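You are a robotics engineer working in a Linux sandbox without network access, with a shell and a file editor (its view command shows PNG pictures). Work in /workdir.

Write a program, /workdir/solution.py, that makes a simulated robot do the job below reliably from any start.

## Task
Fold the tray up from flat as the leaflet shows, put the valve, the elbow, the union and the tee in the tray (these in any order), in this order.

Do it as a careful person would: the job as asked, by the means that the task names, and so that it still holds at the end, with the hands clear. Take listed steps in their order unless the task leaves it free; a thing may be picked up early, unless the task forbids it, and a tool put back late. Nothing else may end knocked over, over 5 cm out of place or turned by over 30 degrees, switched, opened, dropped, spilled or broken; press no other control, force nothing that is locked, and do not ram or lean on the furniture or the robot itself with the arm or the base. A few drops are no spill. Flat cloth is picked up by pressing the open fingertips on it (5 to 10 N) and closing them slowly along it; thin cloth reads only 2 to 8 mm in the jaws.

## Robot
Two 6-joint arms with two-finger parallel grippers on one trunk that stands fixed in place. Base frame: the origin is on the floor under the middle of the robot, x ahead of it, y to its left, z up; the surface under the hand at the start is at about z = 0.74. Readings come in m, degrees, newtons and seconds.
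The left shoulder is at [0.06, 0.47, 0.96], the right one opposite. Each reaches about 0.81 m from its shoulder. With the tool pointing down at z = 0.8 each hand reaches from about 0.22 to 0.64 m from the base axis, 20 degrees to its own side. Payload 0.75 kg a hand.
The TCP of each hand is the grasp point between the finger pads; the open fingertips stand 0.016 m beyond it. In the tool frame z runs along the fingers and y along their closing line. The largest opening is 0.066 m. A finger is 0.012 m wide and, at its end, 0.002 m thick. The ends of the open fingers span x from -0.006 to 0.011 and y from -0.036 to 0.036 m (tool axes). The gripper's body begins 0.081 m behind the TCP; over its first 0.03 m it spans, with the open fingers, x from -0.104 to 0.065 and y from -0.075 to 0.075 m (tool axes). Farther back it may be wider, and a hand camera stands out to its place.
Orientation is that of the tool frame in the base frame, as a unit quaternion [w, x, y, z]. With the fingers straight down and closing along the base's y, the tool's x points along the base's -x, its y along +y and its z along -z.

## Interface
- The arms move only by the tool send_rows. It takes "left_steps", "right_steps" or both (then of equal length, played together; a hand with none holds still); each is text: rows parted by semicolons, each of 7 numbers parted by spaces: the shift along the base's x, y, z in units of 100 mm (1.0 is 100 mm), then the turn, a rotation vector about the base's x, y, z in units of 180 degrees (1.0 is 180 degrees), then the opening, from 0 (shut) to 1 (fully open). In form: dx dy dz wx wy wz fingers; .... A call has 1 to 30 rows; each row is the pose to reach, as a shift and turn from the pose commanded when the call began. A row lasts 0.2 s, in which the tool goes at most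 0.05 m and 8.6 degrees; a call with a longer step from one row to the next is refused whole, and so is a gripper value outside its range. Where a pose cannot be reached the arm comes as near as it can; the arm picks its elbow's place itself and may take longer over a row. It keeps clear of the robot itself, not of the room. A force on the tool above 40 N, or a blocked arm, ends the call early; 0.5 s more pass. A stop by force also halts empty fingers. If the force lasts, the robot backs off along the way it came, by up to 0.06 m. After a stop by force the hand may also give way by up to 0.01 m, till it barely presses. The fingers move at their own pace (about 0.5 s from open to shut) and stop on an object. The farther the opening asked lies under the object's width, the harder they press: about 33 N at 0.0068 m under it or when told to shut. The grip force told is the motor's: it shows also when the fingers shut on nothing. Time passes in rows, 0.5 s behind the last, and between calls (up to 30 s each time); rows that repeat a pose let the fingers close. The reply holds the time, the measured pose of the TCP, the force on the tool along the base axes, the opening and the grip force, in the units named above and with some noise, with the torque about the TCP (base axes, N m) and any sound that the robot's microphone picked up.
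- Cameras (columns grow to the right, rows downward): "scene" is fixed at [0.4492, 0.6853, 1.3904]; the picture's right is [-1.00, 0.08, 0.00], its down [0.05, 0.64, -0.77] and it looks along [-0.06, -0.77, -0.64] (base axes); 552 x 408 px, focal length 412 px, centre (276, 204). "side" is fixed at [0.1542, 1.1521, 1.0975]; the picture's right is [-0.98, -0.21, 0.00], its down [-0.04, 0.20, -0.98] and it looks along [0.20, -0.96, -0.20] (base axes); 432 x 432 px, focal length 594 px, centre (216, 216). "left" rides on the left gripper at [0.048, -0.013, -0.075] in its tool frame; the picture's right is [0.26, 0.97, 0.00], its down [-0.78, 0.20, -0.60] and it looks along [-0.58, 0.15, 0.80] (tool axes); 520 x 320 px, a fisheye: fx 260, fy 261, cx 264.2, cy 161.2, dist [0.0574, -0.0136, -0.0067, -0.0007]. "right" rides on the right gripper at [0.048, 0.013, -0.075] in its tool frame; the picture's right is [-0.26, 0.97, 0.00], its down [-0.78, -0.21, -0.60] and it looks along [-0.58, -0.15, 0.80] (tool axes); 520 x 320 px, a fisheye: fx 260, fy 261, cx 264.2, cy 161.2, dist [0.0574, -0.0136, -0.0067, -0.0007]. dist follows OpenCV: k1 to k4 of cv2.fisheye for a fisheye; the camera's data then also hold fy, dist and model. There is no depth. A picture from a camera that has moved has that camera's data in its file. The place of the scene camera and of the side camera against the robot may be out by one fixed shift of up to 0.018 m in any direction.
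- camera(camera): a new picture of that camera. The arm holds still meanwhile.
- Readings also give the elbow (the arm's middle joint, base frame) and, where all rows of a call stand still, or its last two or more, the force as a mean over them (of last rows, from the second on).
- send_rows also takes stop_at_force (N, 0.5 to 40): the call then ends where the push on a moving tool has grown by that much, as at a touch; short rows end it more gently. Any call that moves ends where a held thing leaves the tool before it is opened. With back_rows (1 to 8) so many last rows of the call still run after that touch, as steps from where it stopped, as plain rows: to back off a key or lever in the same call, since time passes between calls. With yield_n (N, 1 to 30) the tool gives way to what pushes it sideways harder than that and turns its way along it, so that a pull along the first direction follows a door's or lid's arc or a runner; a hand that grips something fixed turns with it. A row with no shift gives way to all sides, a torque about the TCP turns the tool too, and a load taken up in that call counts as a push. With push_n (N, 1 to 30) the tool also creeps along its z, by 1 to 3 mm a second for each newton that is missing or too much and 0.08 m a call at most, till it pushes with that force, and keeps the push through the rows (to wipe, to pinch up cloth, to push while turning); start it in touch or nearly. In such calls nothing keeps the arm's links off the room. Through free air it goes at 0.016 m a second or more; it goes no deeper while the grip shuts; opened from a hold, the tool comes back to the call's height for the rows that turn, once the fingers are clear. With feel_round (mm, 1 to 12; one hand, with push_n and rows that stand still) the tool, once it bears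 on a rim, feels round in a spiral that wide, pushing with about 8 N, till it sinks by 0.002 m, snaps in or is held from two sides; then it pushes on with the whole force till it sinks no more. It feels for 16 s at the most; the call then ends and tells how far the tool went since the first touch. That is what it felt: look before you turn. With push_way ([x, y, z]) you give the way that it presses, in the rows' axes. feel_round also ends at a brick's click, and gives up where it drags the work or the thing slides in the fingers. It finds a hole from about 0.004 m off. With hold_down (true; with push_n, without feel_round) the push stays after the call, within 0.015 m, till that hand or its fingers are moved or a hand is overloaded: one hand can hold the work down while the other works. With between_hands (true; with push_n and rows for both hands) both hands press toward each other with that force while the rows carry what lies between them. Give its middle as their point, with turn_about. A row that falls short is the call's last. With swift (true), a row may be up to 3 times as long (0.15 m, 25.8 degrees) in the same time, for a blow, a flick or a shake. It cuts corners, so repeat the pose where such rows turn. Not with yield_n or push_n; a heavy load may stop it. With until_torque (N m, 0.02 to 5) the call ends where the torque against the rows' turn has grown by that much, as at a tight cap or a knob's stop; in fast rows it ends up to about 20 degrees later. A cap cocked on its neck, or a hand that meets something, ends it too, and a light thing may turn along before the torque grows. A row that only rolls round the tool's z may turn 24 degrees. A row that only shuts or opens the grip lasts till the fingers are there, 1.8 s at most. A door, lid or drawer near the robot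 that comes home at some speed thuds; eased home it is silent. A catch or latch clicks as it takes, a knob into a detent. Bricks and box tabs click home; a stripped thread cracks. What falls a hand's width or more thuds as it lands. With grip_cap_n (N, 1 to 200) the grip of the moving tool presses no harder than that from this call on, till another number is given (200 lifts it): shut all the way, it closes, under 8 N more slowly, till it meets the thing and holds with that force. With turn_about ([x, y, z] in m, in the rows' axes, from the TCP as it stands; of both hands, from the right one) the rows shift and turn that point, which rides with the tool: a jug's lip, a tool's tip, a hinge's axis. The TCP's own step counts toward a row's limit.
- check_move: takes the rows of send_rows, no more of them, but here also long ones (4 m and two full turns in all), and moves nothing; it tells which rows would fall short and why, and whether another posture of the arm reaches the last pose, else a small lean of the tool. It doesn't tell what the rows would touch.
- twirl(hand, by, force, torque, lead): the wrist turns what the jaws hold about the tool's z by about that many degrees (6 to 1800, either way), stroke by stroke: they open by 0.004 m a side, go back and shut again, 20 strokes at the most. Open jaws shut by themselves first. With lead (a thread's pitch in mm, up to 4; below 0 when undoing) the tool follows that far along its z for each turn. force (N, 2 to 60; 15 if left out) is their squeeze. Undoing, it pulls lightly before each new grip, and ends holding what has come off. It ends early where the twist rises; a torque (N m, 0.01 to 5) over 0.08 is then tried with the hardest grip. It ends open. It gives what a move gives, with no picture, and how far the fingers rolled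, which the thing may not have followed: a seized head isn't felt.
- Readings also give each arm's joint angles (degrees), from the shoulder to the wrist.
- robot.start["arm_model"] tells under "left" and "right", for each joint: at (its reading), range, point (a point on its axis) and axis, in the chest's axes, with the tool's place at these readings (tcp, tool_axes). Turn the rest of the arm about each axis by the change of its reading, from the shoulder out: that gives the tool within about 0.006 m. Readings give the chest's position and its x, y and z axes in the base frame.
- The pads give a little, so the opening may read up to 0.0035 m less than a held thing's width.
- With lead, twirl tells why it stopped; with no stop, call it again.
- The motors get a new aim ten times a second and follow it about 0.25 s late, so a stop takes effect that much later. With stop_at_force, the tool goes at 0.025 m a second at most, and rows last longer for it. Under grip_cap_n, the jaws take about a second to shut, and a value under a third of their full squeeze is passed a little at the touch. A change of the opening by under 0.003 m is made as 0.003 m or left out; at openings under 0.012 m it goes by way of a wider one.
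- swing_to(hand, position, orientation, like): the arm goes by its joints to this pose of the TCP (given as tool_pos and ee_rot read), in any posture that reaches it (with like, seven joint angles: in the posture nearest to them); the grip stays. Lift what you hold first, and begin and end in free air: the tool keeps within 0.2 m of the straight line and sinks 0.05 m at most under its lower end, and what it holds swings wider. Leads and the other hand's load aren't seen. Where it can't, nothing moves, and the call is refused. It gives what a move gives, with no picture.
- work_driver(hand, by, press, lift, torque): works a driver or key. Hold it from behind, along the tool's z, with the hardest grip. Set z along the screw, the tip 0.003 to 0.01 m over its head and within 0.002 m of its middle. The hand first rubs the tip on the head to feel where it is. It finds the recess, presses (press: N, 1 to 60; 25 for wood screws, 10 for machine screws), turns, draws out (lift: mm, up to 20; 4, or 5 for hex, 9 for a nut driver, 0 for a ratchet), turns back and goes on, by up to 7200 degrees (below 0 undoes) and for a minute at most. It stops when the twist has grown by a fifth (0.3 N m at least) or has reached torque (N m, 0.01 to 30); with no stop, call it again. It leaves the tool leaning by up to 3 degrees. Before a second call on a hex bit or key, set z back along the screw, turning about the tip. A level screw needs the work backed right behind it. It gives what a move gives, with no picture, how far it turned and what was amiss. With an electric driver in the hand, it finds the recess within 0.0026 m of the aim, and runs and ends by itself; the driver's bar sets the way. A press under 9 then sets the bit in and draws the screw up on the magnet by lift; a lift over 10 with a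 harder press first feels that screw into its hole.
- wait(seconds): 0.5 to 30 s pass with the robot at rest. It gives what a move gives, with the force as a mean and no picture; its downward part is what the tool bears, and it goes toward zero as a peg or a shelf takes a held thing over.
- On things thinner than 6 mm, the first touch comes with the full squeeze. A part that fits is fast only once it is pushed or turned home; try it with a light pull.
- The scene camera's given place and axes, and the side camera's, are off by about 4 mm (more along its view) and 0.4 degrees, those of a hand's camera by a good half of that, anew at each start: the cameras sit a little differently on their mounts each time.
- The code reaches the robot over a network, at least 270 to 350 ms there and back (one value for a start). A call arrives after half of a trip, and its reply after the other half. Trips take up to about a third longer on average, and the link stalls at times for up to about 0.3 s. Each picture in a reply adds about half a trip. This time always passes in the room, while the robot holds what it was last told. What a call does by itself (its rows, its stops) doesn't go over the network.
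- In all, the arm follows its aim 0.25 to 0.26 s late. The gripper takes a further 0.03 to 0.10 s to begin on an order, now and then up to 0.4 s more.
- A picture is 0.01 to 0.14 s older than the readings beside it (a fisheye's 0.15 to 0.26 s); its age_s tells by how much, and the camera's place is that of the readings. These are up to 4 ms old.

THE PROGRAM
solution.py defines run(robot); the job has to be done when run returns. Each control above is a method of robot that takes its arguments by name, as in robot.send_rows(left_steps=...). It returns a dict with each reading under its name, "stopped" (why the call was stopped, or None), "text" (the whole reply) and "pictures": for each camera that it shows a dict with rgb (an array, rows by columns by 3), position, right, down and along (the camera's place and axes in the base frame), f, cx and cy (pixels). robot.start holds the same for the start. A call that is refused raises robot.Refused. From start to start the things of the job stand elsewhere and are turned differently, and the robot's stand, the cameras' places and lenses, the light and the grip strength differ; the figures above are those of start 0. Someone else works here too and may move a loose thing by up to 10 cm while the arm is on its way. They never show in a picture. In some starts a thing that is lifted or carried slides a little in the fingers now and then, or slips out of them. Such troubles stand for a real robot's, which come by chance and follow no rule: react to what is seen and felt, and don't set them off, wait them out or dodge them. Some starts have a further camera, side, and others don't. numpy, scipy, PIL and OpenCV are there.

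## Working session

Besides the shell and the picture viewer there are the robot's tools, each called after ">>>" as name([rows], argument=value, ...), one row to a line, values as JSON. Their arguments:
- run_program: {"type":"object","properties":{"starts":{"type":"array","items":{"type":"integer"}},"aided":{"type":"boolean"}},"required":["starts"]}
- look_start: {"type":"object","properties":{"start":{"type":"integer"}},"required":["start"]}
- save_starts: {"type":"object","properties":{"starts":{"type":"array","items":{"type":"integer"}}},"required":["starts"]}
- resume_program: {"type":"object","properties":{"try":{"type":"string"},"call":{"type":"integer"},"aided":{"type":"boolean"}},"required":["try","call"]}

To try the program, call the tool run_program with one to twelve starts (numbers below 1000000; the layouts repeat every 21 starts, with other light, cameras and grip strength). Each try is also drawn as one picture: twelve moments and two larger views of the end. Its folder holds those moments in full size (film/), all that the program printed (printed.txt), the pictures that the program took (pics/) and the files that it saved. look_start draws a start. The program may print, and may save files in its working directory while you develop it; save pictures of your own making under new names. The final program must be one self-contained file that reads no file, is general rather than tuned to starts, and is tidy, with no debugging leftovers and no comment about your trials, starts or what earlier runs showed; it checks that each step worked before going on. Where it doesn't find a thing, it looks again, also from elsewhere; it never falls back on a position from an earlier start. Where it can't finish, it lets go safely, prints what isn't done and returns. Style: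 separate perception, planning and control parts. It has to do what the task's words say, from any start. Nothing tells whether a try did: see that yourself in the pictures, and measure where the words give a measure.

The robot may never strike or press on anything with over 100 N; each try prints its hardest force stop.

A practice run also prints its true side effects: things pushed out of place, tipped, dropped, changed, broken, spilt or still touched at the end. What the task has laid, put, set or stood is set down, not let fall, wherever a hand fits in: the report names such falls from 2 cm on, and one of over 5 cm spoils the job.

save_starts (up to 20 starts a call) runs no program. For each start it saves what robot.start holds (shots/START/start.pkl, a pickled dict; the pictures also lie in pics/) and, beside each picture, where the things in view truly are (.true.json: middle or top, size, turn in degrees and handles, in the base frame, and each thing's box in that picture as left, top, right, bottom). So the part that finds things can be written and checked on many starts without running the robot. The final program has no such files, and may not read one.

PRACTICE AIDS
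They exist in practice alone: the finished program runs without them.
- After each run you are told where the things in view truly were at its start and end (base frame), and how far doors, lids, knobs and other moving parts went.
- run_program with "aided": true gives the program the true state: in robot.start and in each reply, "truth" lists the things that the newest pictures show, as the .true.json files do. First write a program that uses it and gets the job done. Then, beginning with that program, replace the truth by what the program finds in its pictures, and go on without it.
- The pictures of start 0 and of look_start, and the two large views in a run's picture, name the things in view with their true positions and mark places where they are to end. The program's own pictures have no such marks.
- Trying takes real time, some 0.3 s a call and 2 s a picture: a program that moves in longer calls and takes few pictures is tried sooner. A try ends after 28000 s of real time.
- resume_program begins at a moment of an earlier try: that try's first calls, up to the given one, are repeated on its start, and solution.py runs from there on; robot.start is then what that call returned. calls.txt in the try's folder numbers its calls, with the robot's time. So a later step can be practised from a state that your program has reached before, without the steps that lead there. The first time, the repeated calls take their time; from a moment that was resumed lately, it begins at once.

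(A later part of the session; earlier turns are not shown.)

```bash
cd /workdir; cat src/1_see.py
```

```text
# ======================================================================================
# Perception: cameras
# ======================================================================================

class View:
    """One picture, with the camera's place as it was reported."""

    def __init__(self, name, picture, arm=None):
        self.name, self.rgb = name, picture["rgb"]
        self.reported = (np.array(picture["position"], float), nearest_rotation(
            np.column_stack([picture["right"], picture["down"], picture["along"]])))
        self.place, self.rot = self.reported
        self.dist = picture["dist"] if picture.get("model") == "fisheye" else None
        self.focal = np.array([picture["f"], picture.get("fy", picture["f"])])
        self.centre = np.array([picture["cx"], picture["cy"]]) - 0.5
        self.mount = arm.chain.forward(arm.read)[:3:2] if arm else None
        colour = self.rgb.astype(np.float32) + 4
        self.warmth = np.log(colour[..., 0] / colour[..., 2])
        self.light = colour.mean(axis=2)
        self.dark = 0.3 * np.percentile(self.light, 90)

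    def spread(self, angle):
        """The fisheye's image radius for a ray at this angle to its axis."""
        return angle * np.polyval(np.r_[self.dist[::-1], 1], angle ** 2)

    def project(self, points):
        local = (points - self.place) @ self.rot
        if self.dist is None:
            return self.centre + self.focal * local[..., :2] / np.maximum(local[..., 2:], 1e-3)
        radius = norm(local[..., :2]) + 1e-12
        angle = np.minimum(np.arctan2(radius, local[..., 2]), 1.5)
        return self.centre + self.focal * local[..., :2] * (self.spread(angle) / radius)[..., None]

    def sample(self, image, pixels, fill=np.nan, order=1):
        return map_coordinates(image, [pixels[..., 1], pixels[..., 0]], order=order, cval=fill)

    def learn_colours(self):
        """Take the warmth of the bare table from where the picture shows the table's plane."""
        x, y = np.meshgrid(np.arange(0.3, 0.64, 0.01), np.arange(-0.5, 0.5, 0.01))
        pixels = self.project(np.stack([x, y, 0 * x + TABLE], axis=-1))
        warmth = self.sample(self.warmth, pixels)[self.sample(self.light, pixels) > 1.5 * self.dark]
        self.table = np.percentile(warmth, 25) if len(warmth) > 50 else 0.05
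        self.cardness = (self.warmth - self.table) / CARD_WARMTH
        self.card = (self.cardness > 0.6) & (self.cardness < 1.9) & (self.light > 0.6 * self.dark)
        self.bare = (self.cardness < 0.45) & (self.light > self.dark)
        self.evidence = self.card.astype(np.float32) - self.bare


CARD_WARMTH = 0.45


# ======================================================================================
# Perception: the tray
# ======================================================================================

def silhouette_mask(view, rim):
    mask = np.zeros(view.light.shape, np.uint8)
    for face in (0.5, -0.5):
        pixels = np.round(view.project(rim.points + face * CARD * rim.normal) * 8).astype(np.int32)
        for panel in np.unique(rim.panel):
            cv2.fillPoly(mask, [pixels[rim.panel == panel]], 1, shift=3)
    return mask


def silhouette(view, tray):
    """The rim points on the tray's outline: indices, card faces, pixels and outward normals."""
    rim = tray.rim()
    sight = view.place - rim.points
    face = np.sign((sight * rim.normal).sum(1)) * np.where((sight * rim.outward).sum(1) > 0, -0.5, 0.5)
    lift = CARD * face[:, None] * rim.normal
    pixels = view.project(rim.points + lift)
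    along = view.project(rim.points + lift + 0.001 * np.cross(rim.normal, rim.outward)) - pixels
    normals = unit(along[:, ::-1] * [1, -1])
    inner = view.project(rim.points - lift - CARD * rim.outward)
    normals *= np.sign(((pixels - inner) * normals).sum(1))[:, None]
    mask = silhouette_mask(view, rim).astype(np.float32)
    free = rim.plain.copy()
    for distance in (2.5, 5):
        free &= view.sample(mask, pixels + distance * normals, fill=1) < 0.3
    return np.flatnonzero(free), face[free], pixels[free], normals[free]


def find_edges(view, pixels, normals, reach):
    """Along each normal, the nearest step from card to bare table, and whether there is one."""
    steps = np.arange(-reach - 5, reach + 5.1, 0.5)
    lines = pixels[:, None] + steps[:, None] * normals[:, None]

    def mean_over(values, first, last):
        return sum(np.roll(values, -k, axis=1) for k in range(first, last)) / (last - first)

    card = mean_over(view.sample(view.card.astype(np.float32), lines, 0), -10, -4)
    bare = mean_over(view.sample(view.bare.astype(np.float32), lines, 0), 4, 10)
    level = view.sample(np.clip(view.cardness, 0, 1), lines, 0)
    drop = mean_over(level, -4, 0) - mean_over(level, 1, 5)
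    score = np.where(np.minimum(card, bare) > 0.75, drop, 0) - 0.006 * np.abs(steps)
    score[:, :10] = score[:, -10:] = -1
    rows, best = np.arange(len(pixels)), score.argmax(axis=1)
    before, peak, after = (drop[rows, best + k] for k in (-1, 0, 1))
    shift = np.clip(0.25 * (after - before) / np.maximum(2 * peak - before - after, 0.02), -0.5, 0.5)
    return steps[best] + shift, score[rows, best] > 0.15


def outline_scores(view, tray, places, gap):
    """How well the tray's outline fits the picture at each of many places (x, y, yaw)."""
    rim = tray.rim()
    if any(abs(angle) > 20 for angle in tray.angle.values()):
        chosen = silhouette(view, tray)[0][::2]
    else:
        chosen = np.flatnonzero(rim.plain & (np.abs(tray.local(rim.points + 0.004 * rim.outward)[:, :2])
                                             > [0.232, 0.115]).any(axis=1))[::2]
    points = rim.points[chosen]
    out = unit(np.cross(view.place - points, np.cross(rim.normal, rim.outward)[chosen]))
    out *= np.sign((out * rim.outward[chosen]).sum(1))[:, None]
    level = np.abs(rim.normal[chosen, 2:]) > 0.94
    out = np.where(level, rim.outward[chosen], out)
    u, v = heading(places[:, 2:] + 90), heading(places[:, 2:])
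    middles = np.column_stack([places[:, :2], np.full(len(places), TABLE)])
    found = []
    for way in (-1, 1):
        local = tray.local(points + way * gap * out)
        world = middles[:, None] + local[:, :1] * u[:, None] + local[:, 1:2] * v[:, None] + local[:, 2:] * Z
        found.append(-way * view.sample(view.evidence, view.project(world), 0, order=0))
    return np.minimum(*found).sum(axis=1)


class Tracker:
    """Kalman filter for the tray's place and hinges, and for the errors of arms and cameras."""

    PLACE, ANGLES = slice(0, 3), slice(3, 15)
    CAMERA = {"left": slice(15, 27), "right": slice(27, 39), "scene": slice(39, 45)}
    ARM_SIGMA = np.r_[np.radians([0.5, 0.5, 0.5, 1.5, 1.5, 3]), [0.002] * 3, [0.005] * 3]
    SCENE_SIGMA = np.r_[[0.012] * 3, [0.01] * 3]
    WOBBLE = np.r_[[0.001] * 3, [0.005] * 3]
    PIXEL_SIGMA = 2.0

    def __init__(self):
        self.state = np.zeros(45)
        self.state[self.PLACE] = 0.42, 0, 0
        self.cov = np.diag(np.r_[0.1, 0.1, 30, [0.3] * 12, self.ARM_SIGMA, self.ARM_SIGMA,
                                 self.SCENE_SIGMA] ** 2)

    def tray(self, state=None):
        state = self.state if state is None else state
        return Tray(*state[self.PLACE], state[self.ANGLES])

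    def joint_offsets(self, hand):
        return self.state[self.CAMERA[hand]][:6]

    def reset(self, index, value, sigma):
        self.cov[index, :] = self.cov[:, index] = 0
        self.state[index], self.cov[index, index] = value, sigma ** 2

    def expect_place(self, place, shift=0.012, yaw=4.0):
        for index, sigma in enumerate((shift, shift, yaw)):
            self.reset(index, place[index], sigma)

    def expect_angle(self, hinge, angle, sigma):
        self.reset(self.ANGLES.start + HINGES.index(hinge), angle, sigma)

    def loosen(self, shift=0.008, yaw=3.0, angle=1.0):
        """Allow for the tray having been handled since it was last seen."""
        self.cov[:9, :9] += np.diag(np.r_[shift, shift, yaw, [angle] * 6] ** 2)

    def aim(self, view, state=None):
        """Give the view the camera pose that the state holds to be true."""
        state = self.state if state is None else state
        place, rot = view.reported
        errors = state[self.CAMERA[view.name]]
        place, rot = place + rot @ errors[-6:-3], rot @ turn(errors[-3:])
        if view.mount:
            tcp, jacobian = view.mount
            twist = jacobian @ errors[:6] + (state[45:] if len(state) > 45 else 0)
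            place, rot = tcp + twist[:3] + turn(twist[3:]) @ (place - tcp), turn(twist[3:]) @ rot
        view.place, view.rot = place, rot

    def search(self, views, xs, ys, yaws, gap):
        """Put the tray at the place on the grid where its outline fits the views best."""
        places = np.stack(np.meshgrid(xs, ys, yaws), axis=-1).reshape(-1, 3)
        scores = sum(outline_scores(view, self.tray(), places, gap) for view in views)
        self.expect_place(places[scores.argmax()])

    def choose_angles(self, views, hinges, options, sigma):
        """Set some hinges to the option whose silhouette covers the most card and the least table."""
        scores = []
        for option in options:
            tray = self.tray()
            tray.angle.update(zip(hinges, option))
            scores.append(sum((view.evidence * silhouette_mask(view, tray.rim())).sum() for view in views))
        for hinge, angle in zip(hinges, options[int(np.argmax(scores))]):
            self.expect_angle(hinge, angle, sigma)

    def linearise(self, view, state, reach):
        """The outline's distances from the picture's edges, and their slopes over the state."""
        self.aim(view, state[0])
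        chosen, face, pixels, normals = silhouette(view, self.tray(state[0]))
        if not len(chosen):
            return np.zeros(0), np.zeros((0, len(state[0]))), 0
        distance, found = find_edges(view, pixels, normals, reach)
        open_view = sum(np.abs(view.sample(view.evidence, pixels + way * normals, 0)) for way in (-5, 5)) > 1.8
        chosen, face, normals = chosen[found], face[found, None], normals[found]

        def along_normals(trial, points):
            self.aim(view, trial)
            return (view.project(points) * normals).sum(1)

        def outline(trial):
            rim = self.tray(trial).rim()
            return rim.points[chosen] + CARD * face * rim.normal[chosen]

        points = outline(state[0])
        base, slopes = along_normals(state[0], points), np.zeros((len(chosen), len(state[0])))
        for index in np.r_[:15, self.CAMERA[view.name], 45:51]:
            trial = state[0].copy()
            trial[index] += 1e-5
            slopes[:, index] = (along_normals(trial, outline(trial) if index < 15 else points) - base) / 1e-5
        return distance[found], slopes, open_view.sum()

    def update(self, views):
        """Fit the views, and keep the result if it explains the edges in them. Tells if it did."""
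        size = len(self.state)
        prior = np.r_[self.state, np.zeros(6 * len(views))]
        information = np.diag(np.r_[np.zeros(size), np.tile(self.WOBBLE ** -2, len(views))])
        information[:size, :size] = np.linalg.inv(self.cov)
        state = prior.copy()
        for reach in (26, 18, 12, 7, 4, 3):
            distances, slopes, visible = [], [], 0
            for number, view in enumerate(views):
                own = np.r_[:size, size + 6 * number:size + 6 * number + 6]
                distance, slope, count = self.linearise(view, [state[own]], reach)
                slopes.append(np.zeros((len(distance), len(state))))
                slopes[-1][:, own] = slope
                distances.append(distance)
                visible += count
            distances, slopes, step = np.concatenate(distances), np.vstack(slopes), np.zeros(len(state))
            for scale in (reach / 2, reach / 3, reach / 4):
                scale = max(scale, 1.0)
                weight = 1 / (1 + ((distances - slopes @ step) / scale) ** 2) / max(scale, self.PIXEL_SIGMA) ** 2
                hessian = information + slopes.T @ (slopes * weight[:, None])
                step = np.linalg.solve(hessian, slopes.T @ (weight * distances) - information @ (state - prior))
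            state = state + step
        self.matched, self.visible = (np.abs(distances - slopes @ step) < 2).sum(), visible
        good = self.matched >= max(30, 0.7 * visible)
        if good:
            self.state, self.cov = state[:size], np.linalg.inv(hessian)[:size, :size]
        for number, view in enumerate(views):
            self.aim(view, np.r_[state[:size], state[size + 6 * number:][:6]] if good else None)
        return good
```

```bash
cd /workdir; cat src/3_plan.py; cat src/4_control.py
```

```text
# ======================================================================================
# Planning: hand poses
# ======================================================================================

TIP, JAW = 0.016, 0.033
NO_FORCE = np.zeros(3)

# A pose of the tool, its opening, and the force that it is to exert there.
Way = namedtuple("Way", "place rot grip force", defaults=(NO_FORCE,))


def upright(camera_side):
    """Fingers straight down, with the hand's camera on the given side."""
    return np.column_stack([camera_side, np.cross(-Z, camera_side), -Z])


def leaning(rot, *leans):
    """The orientation after tipping the hand toward each (level direction, angle) in turn."""
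    for direction, angle in leans:
        rot = turn(np.cross(Z, direction) * np.radians(angle)) @ rot
    return rot


def crosswise(tray, end, lean, roll=0):
    """Jaws closing across the tray; the hand leans toward that end, and by roll toward +v."""
    return leaning(upright(end * tray.u), (end * tray.u, lean), (tray.v, roll))


def lengthwise(tray, end, lean):
    """Jaws closing along the tray; the hand leans toward that end."""
    return leaning(upright(-tray.v), (end * tray.u, lean))


def fingertip_at(point, rot, finger=None, force=NO_FORCE, grip=1.0):
    """The shut fingertips at a point, or the tip of the open finger that lies toward `finger`."""
    grip = 0.0 if finger is None else grip
    across = grip and grip * JAW * np.sign(rot[:, 1] @ finger)
    rise = 0.006 * abs(rot[2, 0]) + 0.002 * abs(rot[2, 1])
    return Way(point + rise * Z - rot @ [0, across, TIP], rot, grip, force)


def shifted(way, shift, force=NO_FORCE):
    return way._replace(place=way.place + shift, force=force)


def raised(way, height):
    return shifted(way, height * Z)


def over_to(now, way, height=0.11):
    """A path that leads up, over and down."""
    level = max(TABLE + TIP + height, min(now.place[2], way.place[2]))
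    return [raised(now, max(0, level - now.place[2])), raised(way, max(0, level - way.place[2])), way]


def lookout(tray, end, height=0.17):
    """A pose from which the hand's camera sees the tray along its length."""
    return fingertip_at(tray.point(end * 0.20, 0, height), crosswise(tray, end, 0))._replace(grip=1.0)


def survey_pose(end, x, y, grip):
    """A high pose from which the hand's camera sees the table from one side."""
    return Way(np.array([x, end * y, TABLE + 0.27]), upright(end * Y), grip)


def toward_shoulder(arm, point):
    return unit((arm.chain.points[0] - point) * [1, 1, 0])


# ======================================================================================
# Planning: folding
# ======================================================================================

# One hand holds the tray down while the other goes to `ready` and then through its strokes.
Fold = namedtuple("Fold", "holder hold worker ready strokes")
Stroke = namedtuple("Stroke", "path step dwell", defaults=(0.012, 0))


def arc(outward, angle):
    """The radial and the onward direction of a panel that has risen from `outward`."""
    return outward * cos(angle) + Z * sin(angle), Z * cos(angle) - outward * sin(angle)


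def work_place(table_edge):
    """Where both hands can fold the blank, with its near edge still on the table."""
    return Tray(np.clip(table_edge + 0.15, 0.41, 0.465), 0, 15)


def slide_places(start, goal):
    shares = np.linspace(0, 1, 7)[:, None]
    first, last = (np.r_[tray.middle[:2], tray.yaw] for tray in (start, goal))
    return [Tray(*place) for place in first + shares * (last - first)]


def slide_path(arm, start, goal):
    """Fingertips pressed on one end of the flat blank, as it is slid from start to goal."""
    for u, v, lean in product((0.125, 0.08, 0.19, 0.04), (0, -0.05), (25, 38)):
        path = []
        for tray in slide_places(start, goal):
            point = tray.point(SIDE[arm.name] * u, v, CARD)
            back = toward_shoulder(arm, point)
            path.append(fingertip_at(point, leaning(upright(back), (back, lean)), force=-8 * Z))
        if arm.reaches(raised(path[0], 0.11), path[0], path[-1]):
            return path
    raise Trouble(f"the {arm.name} hand cannot reach the blank")


def floor_hold(tray, end, u, v, lean, force):
    return fingertip_at(tray.point(end * u, end * v, CARD), lengthwise(tray, end, lean), force=-force * Z)


def edge_lift(hinge, outward, radius, angles, rots, squeezes, torque):
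    """A fingertip meets a card edge on the table and carries it round a hinge by friction."""
    path = []
    for angle, rot, squeeze in zip(angles, rots, squeezes):
        radial, onward = arc(outward, angle)
        bend = torque / radius * min(1.0, angle / 20)
        path.append(fingertip_at(hinge + radius * radial, rot, outward, bend * onward - squeeze * radial))
    beside = shifted(path[0], 0.008 * outward, -2 * Z)
    return [raised(beside, 0), beside, path[0]._replace(force=path[0].force - 3 * Z)], path


def crease_wall(tray, side):
    """Hold one long wall flat and lift the blank by its other edge, so that the crease gives."""
    outward, other = -side * tray.v, tray.angle["wall", -side]
    hold = fingertip_at(tray.point(side * 0.005, side * 0.09, CARD), crosswise(tray, side, 35, side * 10), force=-22 * Z)
    angles = np.r_[0, 1, 2.5, 5:51:5]
    lean, roll = (0, 20) if side > 0 else (25, 12)
    rots = [crosswise(tray, -side, lean, -side * (roll - 0.4 * angle)) for angle in angles]
    squeezes = np.full(len(angles), 8.0) if other > WALL_STARTED else 14 - angles / 12
    meet, lift = edge_lift(tray.point(-side * 0.005, side * WALL_HINGE, 0), outward,
                           2 * WALL_HINGE + WALL * cos(other), angles, rots, squeezes, 0.4)
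    lower = [lift[-3], lift[-6]._replace(force=lift[-6].force / 2), shifted(lift[-6], 0.025 * outward)]
    return Fold(HAND[side], hold, HAND[-side], raised(meet[0], 0.015),
                [Stroke(meet, 0.008), Stroke(lift[:4], 0.004), Stroke(lift[4:], 0.008, 4), Stroke(lower)])


def raise_wall(tray, side):
    """Go under a long wall's edge and press the wall far over, so that it springs back upright."""
    outward, first = side * tray.v, min(tray.angle["wall", side], 60)
    rot, hinge = crosswise(tray, side, 28, side * 12), tray.point(side * 0.025, side * WALL_HINGE, CARD / 2)
    under = min(0.016, WALL * sin(first) - 0.002)
    path = []
    for angle in np.linspace(first, 72, 6):
        radial, onward = arc(outward, angle)
        force = 5 * min(1, (angle - first) / 20) * onward - 7 * min(1, (75 - angle) / 40) * radial
        tip = hinge + WALL * radial - CARD * onward - under * arc(outward, 74)[0] - 0.003 * Z
        path.append(fingertip_at(tip, rot, outward, force))
    press = []
    for angle, force in zip((84, 98, 112, 126, 140, 140), (5, 5, 5, 5, 6, 15)):
        radial, onward = arc(outward, angle)
        press.append(fingertip_at(hinge + 0.044 * radial - CARD * onward, rot, outward, force * onward))
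    beside = fingertip_at(hinge + (WALL + 0.01) * outward, rot, outward)
    leave = [raised(way, 0) for way in press[3::-1]] + [fingertip_at(hinge + 0.035 * outward + 0.05 * Z, rot, outward)]
    return Fold(HAND[-side], floor_hold(tray, -side, 0.015, 0.012, 30, 21), HAND[side], raised(beside, 0.015),
                [Stroke([beside] + path, 0.008), Stroke(press, 0.012, 25), Stroke(leave)])


def shut_reach(rot, direction, depth):
    """How far the shut fingers stand out along a direction, from their tip up to `depth` above it."""
    reach = 0
    for (x, flare), y in product(((0.006, 0.43), (-0.006, -0.34)), (1, -1)):
        corner, edge = rot @ [x, 0.002 * y, 0], rot @ [flare, 0.4 * y, -1]
        reach = max(reach, corner @ direction, (corner + edge * (depth - corner[2]) / edge[2]) @ direction)
    return reach


def fold_ears(tray, end, sides):
    """The shut fingers push each ear far round its hinge, so that it springs back nearly square."""
    rot, depth, strokes = lengthwise(tray, end, 20), 0.02, []
    for side in sides:
        along, inward = arc(side * tray.v, tray.angle["wall", side])
        hinge = tray.point(end * EAR_HINGE, side * WALL_HINGE, CARD / 2) + 0.053 * along - depth * Z
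        path = []
        for angle in np.linspace(min(tray.angle["ear", end, side], 30) - 20, 132, 12):
            radial = end * tray.u * cos(angle) + inward * sin(angle)
            onward = inward * cos(angle) - end * tray.u * sin(angle)
            tip = hinge + 0.044 * radial - (shut_reach(rot, onward, depth) + CARD / 2) * onward
            path.append(fingertip_at(tip, rot, force=2 * onward * (len(path) > 1)))
        back = [raised(way, 0) for way in path[-2:6:-1]]
        strokes += [Stroke([raised(path[0], 0.05), path[0]], 0.03), Stroke(path, 0.015, 8),
                    Stroke(back + [raised(back[-1], 0.05)], 0.02)]
    return Fold(HAND[-end], floor_hold(tray, -end, 0.02, 0, 25, 14), HAND[end], strokes[0].path[0], strokes)


def crease_flap(tray, end):
    """Bend up the free end of a flap, so that it keeps clear of the table."""
    angles = np.r_[0, 2, 5, 10:66:5]
    rots = [lengthwise(tray, end, 22 + 0.1 * angle) for angle in angles]
    meet, lift = edge_lift(tray.point(end * 0.171, 0, 0), end * tray.u, 0.059, angles, rots, 14 - angles / 10, 0.05)
    return Fold(HAND[-end], floor_hold(tray, -end, 0.04, 0, 20, 21), HAND[end], raised(meet[0], 0.015),
                [Stroke(meet, 0.008), Stroke(lift, 0.004, 3), Stroke([raised(lift[-1], 0.03)])])


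def raise_flap(tray, end):
    """Stand the inner wall up, pinch it and draw the outer wall up by it."""
    outward, rot, hinge = end * tray.u, lengthwise(tray, end, 28), tray.point(end * 0.171, 0, 0.002)
    first = min(50, np.degrees(np.arcsin(min(1, tray.flap_height(end) / 0.059))))
    under = min(0.016, 0.059 * sin(first) - 0.002)
    stand = [fingertip_at(hinge + 0.069 * outward, rot, outward)]
    for angle in np.linspace(first, 66, 6):
        radial = arc(outward, angle)[0]
        stand.append(fingertip_at(hinge + 0.059 * radial - under * arc(outward, 66)[0] - 0.002 * Z, rot, outward, -6 * radial))
    pull = []
    for outer, inner in zip(np.linspace(10, 88, 9), np.linspace(62, 102, 9)):
        radial, onward = arc(outward, outer)
        pinch = tray.point(end * END_HINGE, 0, CARD / 2) + 0.061 * radial + 0.036 * arc(outward, inner)[0]
        pull.append(fingertip_at(pinch, lengthwise(tray, end, max(90 - inner, 0)), force=(outer - 10) / 30 * onward))
    loose = raised(pull[4], 0)._replace(grip=1.0)
    return Fold(HAND[-end], floor_hold(tray, -end, 0.04, 0, 20, 21), HAND[end], raised(stand[0], 0.015),
                [Stroke(stand, 0.008), Stroke(pull[:1] * 4, 0.008), Stroke(pull, 0.01, 5),
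                 Stroke([raised(pull[4], 0), loose, loose, raised(loose, 0.05)], 0.03)])


# The inner fingertip (u, z), the outer fingertip (u, z), both in mm, and the force along u and z.
ROLL_OVER = [
    ((205, 80), (267, 57), (0, 0)),
    ((130, 90), (192, 67), (-1, 0)),
    ((100, 98), (162, 75), (-2, 0)),
    ((80, 90), (142, 67), (-2, -2)),
    ((66, 70), (128, 47), (-1, -3)),
    ((66, 56), (123, 40), (0, -4)),
    ((69, 42), (118, 34), (0, -4)),
    ((76, 28), (115, 25), (0, -4)),
    ((88, 19), (113, 19), (0, -2)),
    ((105, 18), (105, 18), (0, 0)),
]


def roll_flap(tray, end):
    """One finger rolls the inner wall over and down; then both pinch it home against the outer wall."""
    path, outward = [], end * tray.u
    for inner, outer, (along, up) in ROLL_OVER:
        across, drop = outer[0] - inner[0], inner[1] - outer[1]
        rot = lengthwise(tray, end, np.degrees(np.arctan2(drop, across)))
        path.append(fingertip_at(tray.point(end * inner[0] / 1000, 0, inner[1] / 1000), rot, -outward,
                                 along * outward + up * Z, min(1.0, np.hypot(across, drop) / 66)))
    loose = path[-1]._replace(grip=0.6)
    return Fold(HAND[-end], floor_hold(tray, -end, 0.04, 0, 20, 21), HAND[end], raised(path[0], 0.05),
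                [Stroke(path[:2], 0.03), Stroke(path[2:5], 0.012), Stroke(path[5:7], 0.006), Stroke(path[7:9], 0.006),
                 Stroke(path[-1:] * 4, 0.006, 1), Stroke([loose] * 3 + [raised(loose, 0.07)], 0.03)])


# ======================================================================================
# Planning: moving the fittings
# ======================================================================================

Grasp = namedtuple("Grasp", "hand pick put")


def in_the_way(fitting, blank, goal):
    """Whether the sliding blank or the folding hands would meet the fitting."""
    def distance(tray):
        return norm((tray.rim().points - fitting.place)[:, :2]).min()
    return distance(goal) < 0.10 or min(map(distance, slide_places(blank, goal))) < 0.065


def picks(arm, fitting, leans):
    """The reachable ways to take a fitting, the most comfortable first, each with its camera side."""
    kind = FITTINGS[fitting.kind]
    back = toward_shoulder(arm, fitting.place)
    easy = unit(back - X)
    options = [(fitting.yaw + angle + half, offset) for angle, offset in kind.grips for half in (0, 180)]
    options = [option for option in options if heading(option[0]) @ easy > -0.3]
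    for lean, (yaw, offset) in product(leans, sorted(options, key=lambda option: -heading(option[0]) @ easy)):
        rot = leaning(upright(heading(yaw)), (heading(yaw) if lean <= 12 else back, lean))
        middle = fitting.point(*offset, kind.grip_height)
        pick = Way(middle - 0.008 * rot[:, 2], rot, 1.0)
        if arm.reaches(pick, hover(pick)):
            yield pick, yaw


def hover(pick):
    return shifted(pick, -0.085 * pick.rot[:, 2])


def carried(fitting, pick, place, angle):
    """The hand's pose once the fitting has been turned by an angle and set down at a place."""
    rot = turn(np.radians(angle) * Z)
    return Way(place + rot @ (pick.place - fitting.place), rot @ pick.rot, 0.0)


def by_nearness(arms, point):
    return sorted(arms, key=lambda arm: norm(arm.chain.points[0] - point))


def into_tray(arms, fitting, tray, corners):
    """A grasp that puts the fitting into one of the free corners, with that corner; or None."""
    for arm in by_nearness(arms, fitting.place):
        for end, side in sorted(corners, key=lambda corner: (-corner[0] * SIDE[arm.name], -corner[1])):
            place = tray.point(end * 0.042, side * FITTINGS[fitting.kind].slot, CARD)
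            for pick, yaw in picks(arm, fitting, (0, 12)):
                put = carried(fitting, pick, place, tray.yaw + 180 - yaw)
                if arm.reaches(put, raised(put, 0.08)):
                    return Grasp(arm.name, pick, put), (end, side)
    return None


def aside(arms, fitting, spots):
    """A grasp that puts the fitting down on the nearest of the free spots."""
    for arm in by_nearness(arms, fitting.place):
        own = [spot for spot in spots if spot[1] * SIDE[arm.name] > 0]
        for pick, _ in picks(arm, fitting, (0, 12, 24, 34)):
            for spot in sorted(own, key=lambda spot: norm(spot - fitting.place))[:6]:
                put = carried(fitting, pick, spot, 0)
                if arm.reaches(put, raised(put, 0.08)):
                    return Grasp(arm.name, pick, put)
    raise Trouble(f"the {fitting.kind} is out of reach")


def side_spots(table_edge, goal, others):
    """Places beside the work where a fitting would be in the way of nothing."""
    spots = [np.array([x, y, TABLE]) for x in np.arange(max(table_edge + 0.06, 0.3), 0.5, 0.025)
             for y in np.r_[-0.52:-0.3:0.025, 0.32:0.53:0.025]]
    rim = goal.rim().points
    return [spot for spot in spots
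            if norm(rim - spot).min() > 0.125 and all(norm(other.place - spot) > 0.115 for other in others)]

# ======================================================================================
# Control
# ======================================================================================

class Arm:
    """Turns true tool poses and forces into commands, allowing for sag, friction and give."""

    FRICTION = np.radians([0.23, 0.72, 0.53, 0.23, 0.18, 0.33])
    SAG = np.radians([0, 2.3, 1.8, 4.0, 2.0, 0])
    GIVE = np.radians([0.78, 0.26, 0.32, 0.68, 0.40, 1.6])

    def __init__(self, name, start):
        self.name = name
        self.chain = Chain(start["arm_model"][name], np.array(start["chest position"]))
        self.offsets, self.bias, self.trend = np.zeros(6), np.zeros(6), np.zeros(6)
        self.take_reading(start)
        self.restart()

    def take_reading(self, reply):
        w, x, y, z = reply[self.name + "_ee_rot"]
        rough = np.radians(reply[self.name + "_joint angles"])[Chain.JOINTS]
        self.read = self.chain.inverse(np.array(reply[self.name + "_tool_pos"]),
                                       Rotation.from_quat([x, y, z, w]).as_matrix(), rough, margin=-0.1)[0]
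        self.opening, self.force = reply[self.name + "_opening"], np.array(reply[self.name + "_wrist_force"])

    def pose(self):
        return self.chain.forward(self.read + self.offsets)[:2]

    def restart(self):
        """Go on from where the arm stands, as if it hung free there."""
        self.q = self.pushed = self.read + self.offsets
        self.goal = Way(*self.pose(), self.goal.grip if hasattr(self, "goal") else 1.0)
        self.trend = np.zeros(6)
        self.sent = self.command(self.goal)

    def reaches(self, *ways):
        return all(self.chain.inverse(way.place, way.rot, self.chain.zero, margin=0.08)[1] < 1e-3 for way in ways)

    def command(self, way):
        """The pose to ask for so that the tool comes to the way's pose and exerts its force."""
        self.q, miss = self.chain.inverse(way.place, way.rot, self.q)
        if miss > 0.012:
            raise Trouble(f"the {self.name} hand cannot reach {np.round(way.place, 2)}")
        place, rot, jacobian, joints = self.chain.forward(self.q)
        pushed = self.q + self.GIVE * (jacobian[:3].T @ way.force)
        self.trend = np.clip(self.trend + (pushed - self.pushed) / 0.002, -1, 1)
        self.pushed = pushed
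        loads = np.array([joints[4]] * 3 + [place] * 3)
        sag = self.SAG * (np.cross(Z, loads - joints) * jacobian[3:].T).sum(1)
        q = pushed - self.offsets - self.bias - sag + self.FRICTION * self.trend
        return self.chain.forward(np.clip(q, self.chain.limits[:, 0] + 0.01, self.chain.limits[:, 1] - 0.01))[:2]

    def miss(self):
        """How far the fingertips are from their goal."""
        place, rot = self.pose()
        return max(norm(place - self.goal.place + (rot - self.goal.rot) @ [0, y, TIP]) for y in (-JAW, JAW))

    def correct(self):
        """Learn from the miss of a free-hanging arm, so that the next command makes up for it."""
        error = self.read + self.offsets - self.q
        error = np.where(np.abs(error) > 0.002, error, 0)
        self.bias = np.clip(self.bias + 0.7 * error, -0.02, 0.02)
        self.trend = np.where(error != 0, -np.sign(error), self.trend)


def blend(first, second, share):
    rot = turn(share * turn_vector(second.rot @ first.rot.T)) @ first.rot
    place, grip, force = (a + share * (b - a) for a, b in (
        (first.place, second.place), (first.grip, second.grip), (first.force, second.force)))
    return Way(place, rot, grip, force)


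class Hands:
    """Moves one arm or both along paths of ways, and takes pictures."""

    def __init__(self, robot):
        self.robot = robot
        self.arm = {name: Arm(name, robot.start) for name in SIDE}
        self.heard = ""

    def take(self, reply):
        for arm in self.arm.values():
            arm.take_reading(reply)
        self.heard += reply["text"]

    def wait(self, seconds):
        self.take(self.robot.wait(seconds=seconds))

    def picture(self, camera):
        return View(camera, self.robot.camera(camera=camera)["pictures"][camera], self.arm.get(camera))

    def anchor(self, hand):
        """Give a free-hanging arm an absolute command, so that relative ones count from a known pose."""
        arm = self.arm[hand]
        arm.restart()
        x, y, z, w = Rotation.from_matrix(arm.sent[1]).as_quat()
        self.take(self.robot.swing_to(hand=hand, position=arm.sent[0].tolist(), orientation=[w, x, y, z]))

    def move(self, paths, step=0.03, **options):
        """Follow a path for each named hand, both in step, by at most `step` a row."""
        rows = {hand: [] for hand in paths}
        for index in range(max(map(len, paths.values()))):
            legs = {hand: (self.arm[hand].goal, path[min(index, len(path) - 1)]) for hand, path in paths.items()}
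            count = max(max((norm(b.place - a.place) + 0.002 * norm(b.force - a.force)) / step,
                            norm(turn_vector(b.rot @ a.rot.T)) / min(0.115, 6 * step), 1) for a, b in legs.values())
            count = int(np.ceil(count))
            for hand, (first, second) in legs.items():
                arm = self.arm[hand]
                ways = [blend(first, second, k / count) for k in range(1, count + 1)]
                rows[hand] += [arm.command(way) + (way.grip,) for way in ways]
                arm.goal = second
        self.send(rows, **options)

    def send(self, rows, **options):
        rows = self.within_row_limits(rows)
        for first in range(0, len(next(iter(rows.values()))), 30):
            steps = {}
            for hand, poses in rows.items():
                place, rot = self.arm[hand].sent
                steps[hand + "_steps"] = ";".join(
                    " ".join(f"{value:.5f}" for value in np.r_[10 * (p - place), turn_vector(r @ rot.T) / np.pi, grip])
                    for p, r, grip in poses[first:first + 30])
                self.arm[hand].sent = poses[first:first + 30][-1][:2]
            reply = self.robot.send_rows(**steps, **options)
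            self.take(reply)
            if reply["stopped"] or "out of reach" in reply["text"]:
                for hand in rows:
                    self.arm[hand].restart()
                raise Trouble(f"a move ended early: {reply['stopped'] or 'out of reach'}")

    def within_row_limits(self, rows):
        """The same rows, with more put in wherever one would be too long."""
        out = {hand: [] for hand in rows}
        last = {hand: Way(*self.arm[hand].sent, 0) for hand in rows}
        for poses in zip(*rows.values()):
            ways = {hand: Way(*pose) for hand, pose in zip(rows, poses)}
            count = 1 + int(max(max(norm(way.place - last[hand].place) / 0.048,
                                    norm(turn_vector(way.rot @ last[hand].rot.T)) / 0.145)
                                for hand, way in ways.items()))
            for hand, way in ways.items():
                out[hand] += [blend(last[hand], way, k / count)[:2] + (way.grip,) for k in range(1, count + 1)]
            last = ways
        return out

    def reach(self, paths, within=0.003):
        """Follow paths through free air, and correct the hands at their ends."""
        self.move(paths)
        for _ in range(3):
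            off = [hand for hand in paths if self.arm[hand].miss() > within]
            if not off:
                break
            for hand in off:
                self.arm[hand].correct()
            self.move({hand: [self.arm[hand].goal] for hand in off})
```

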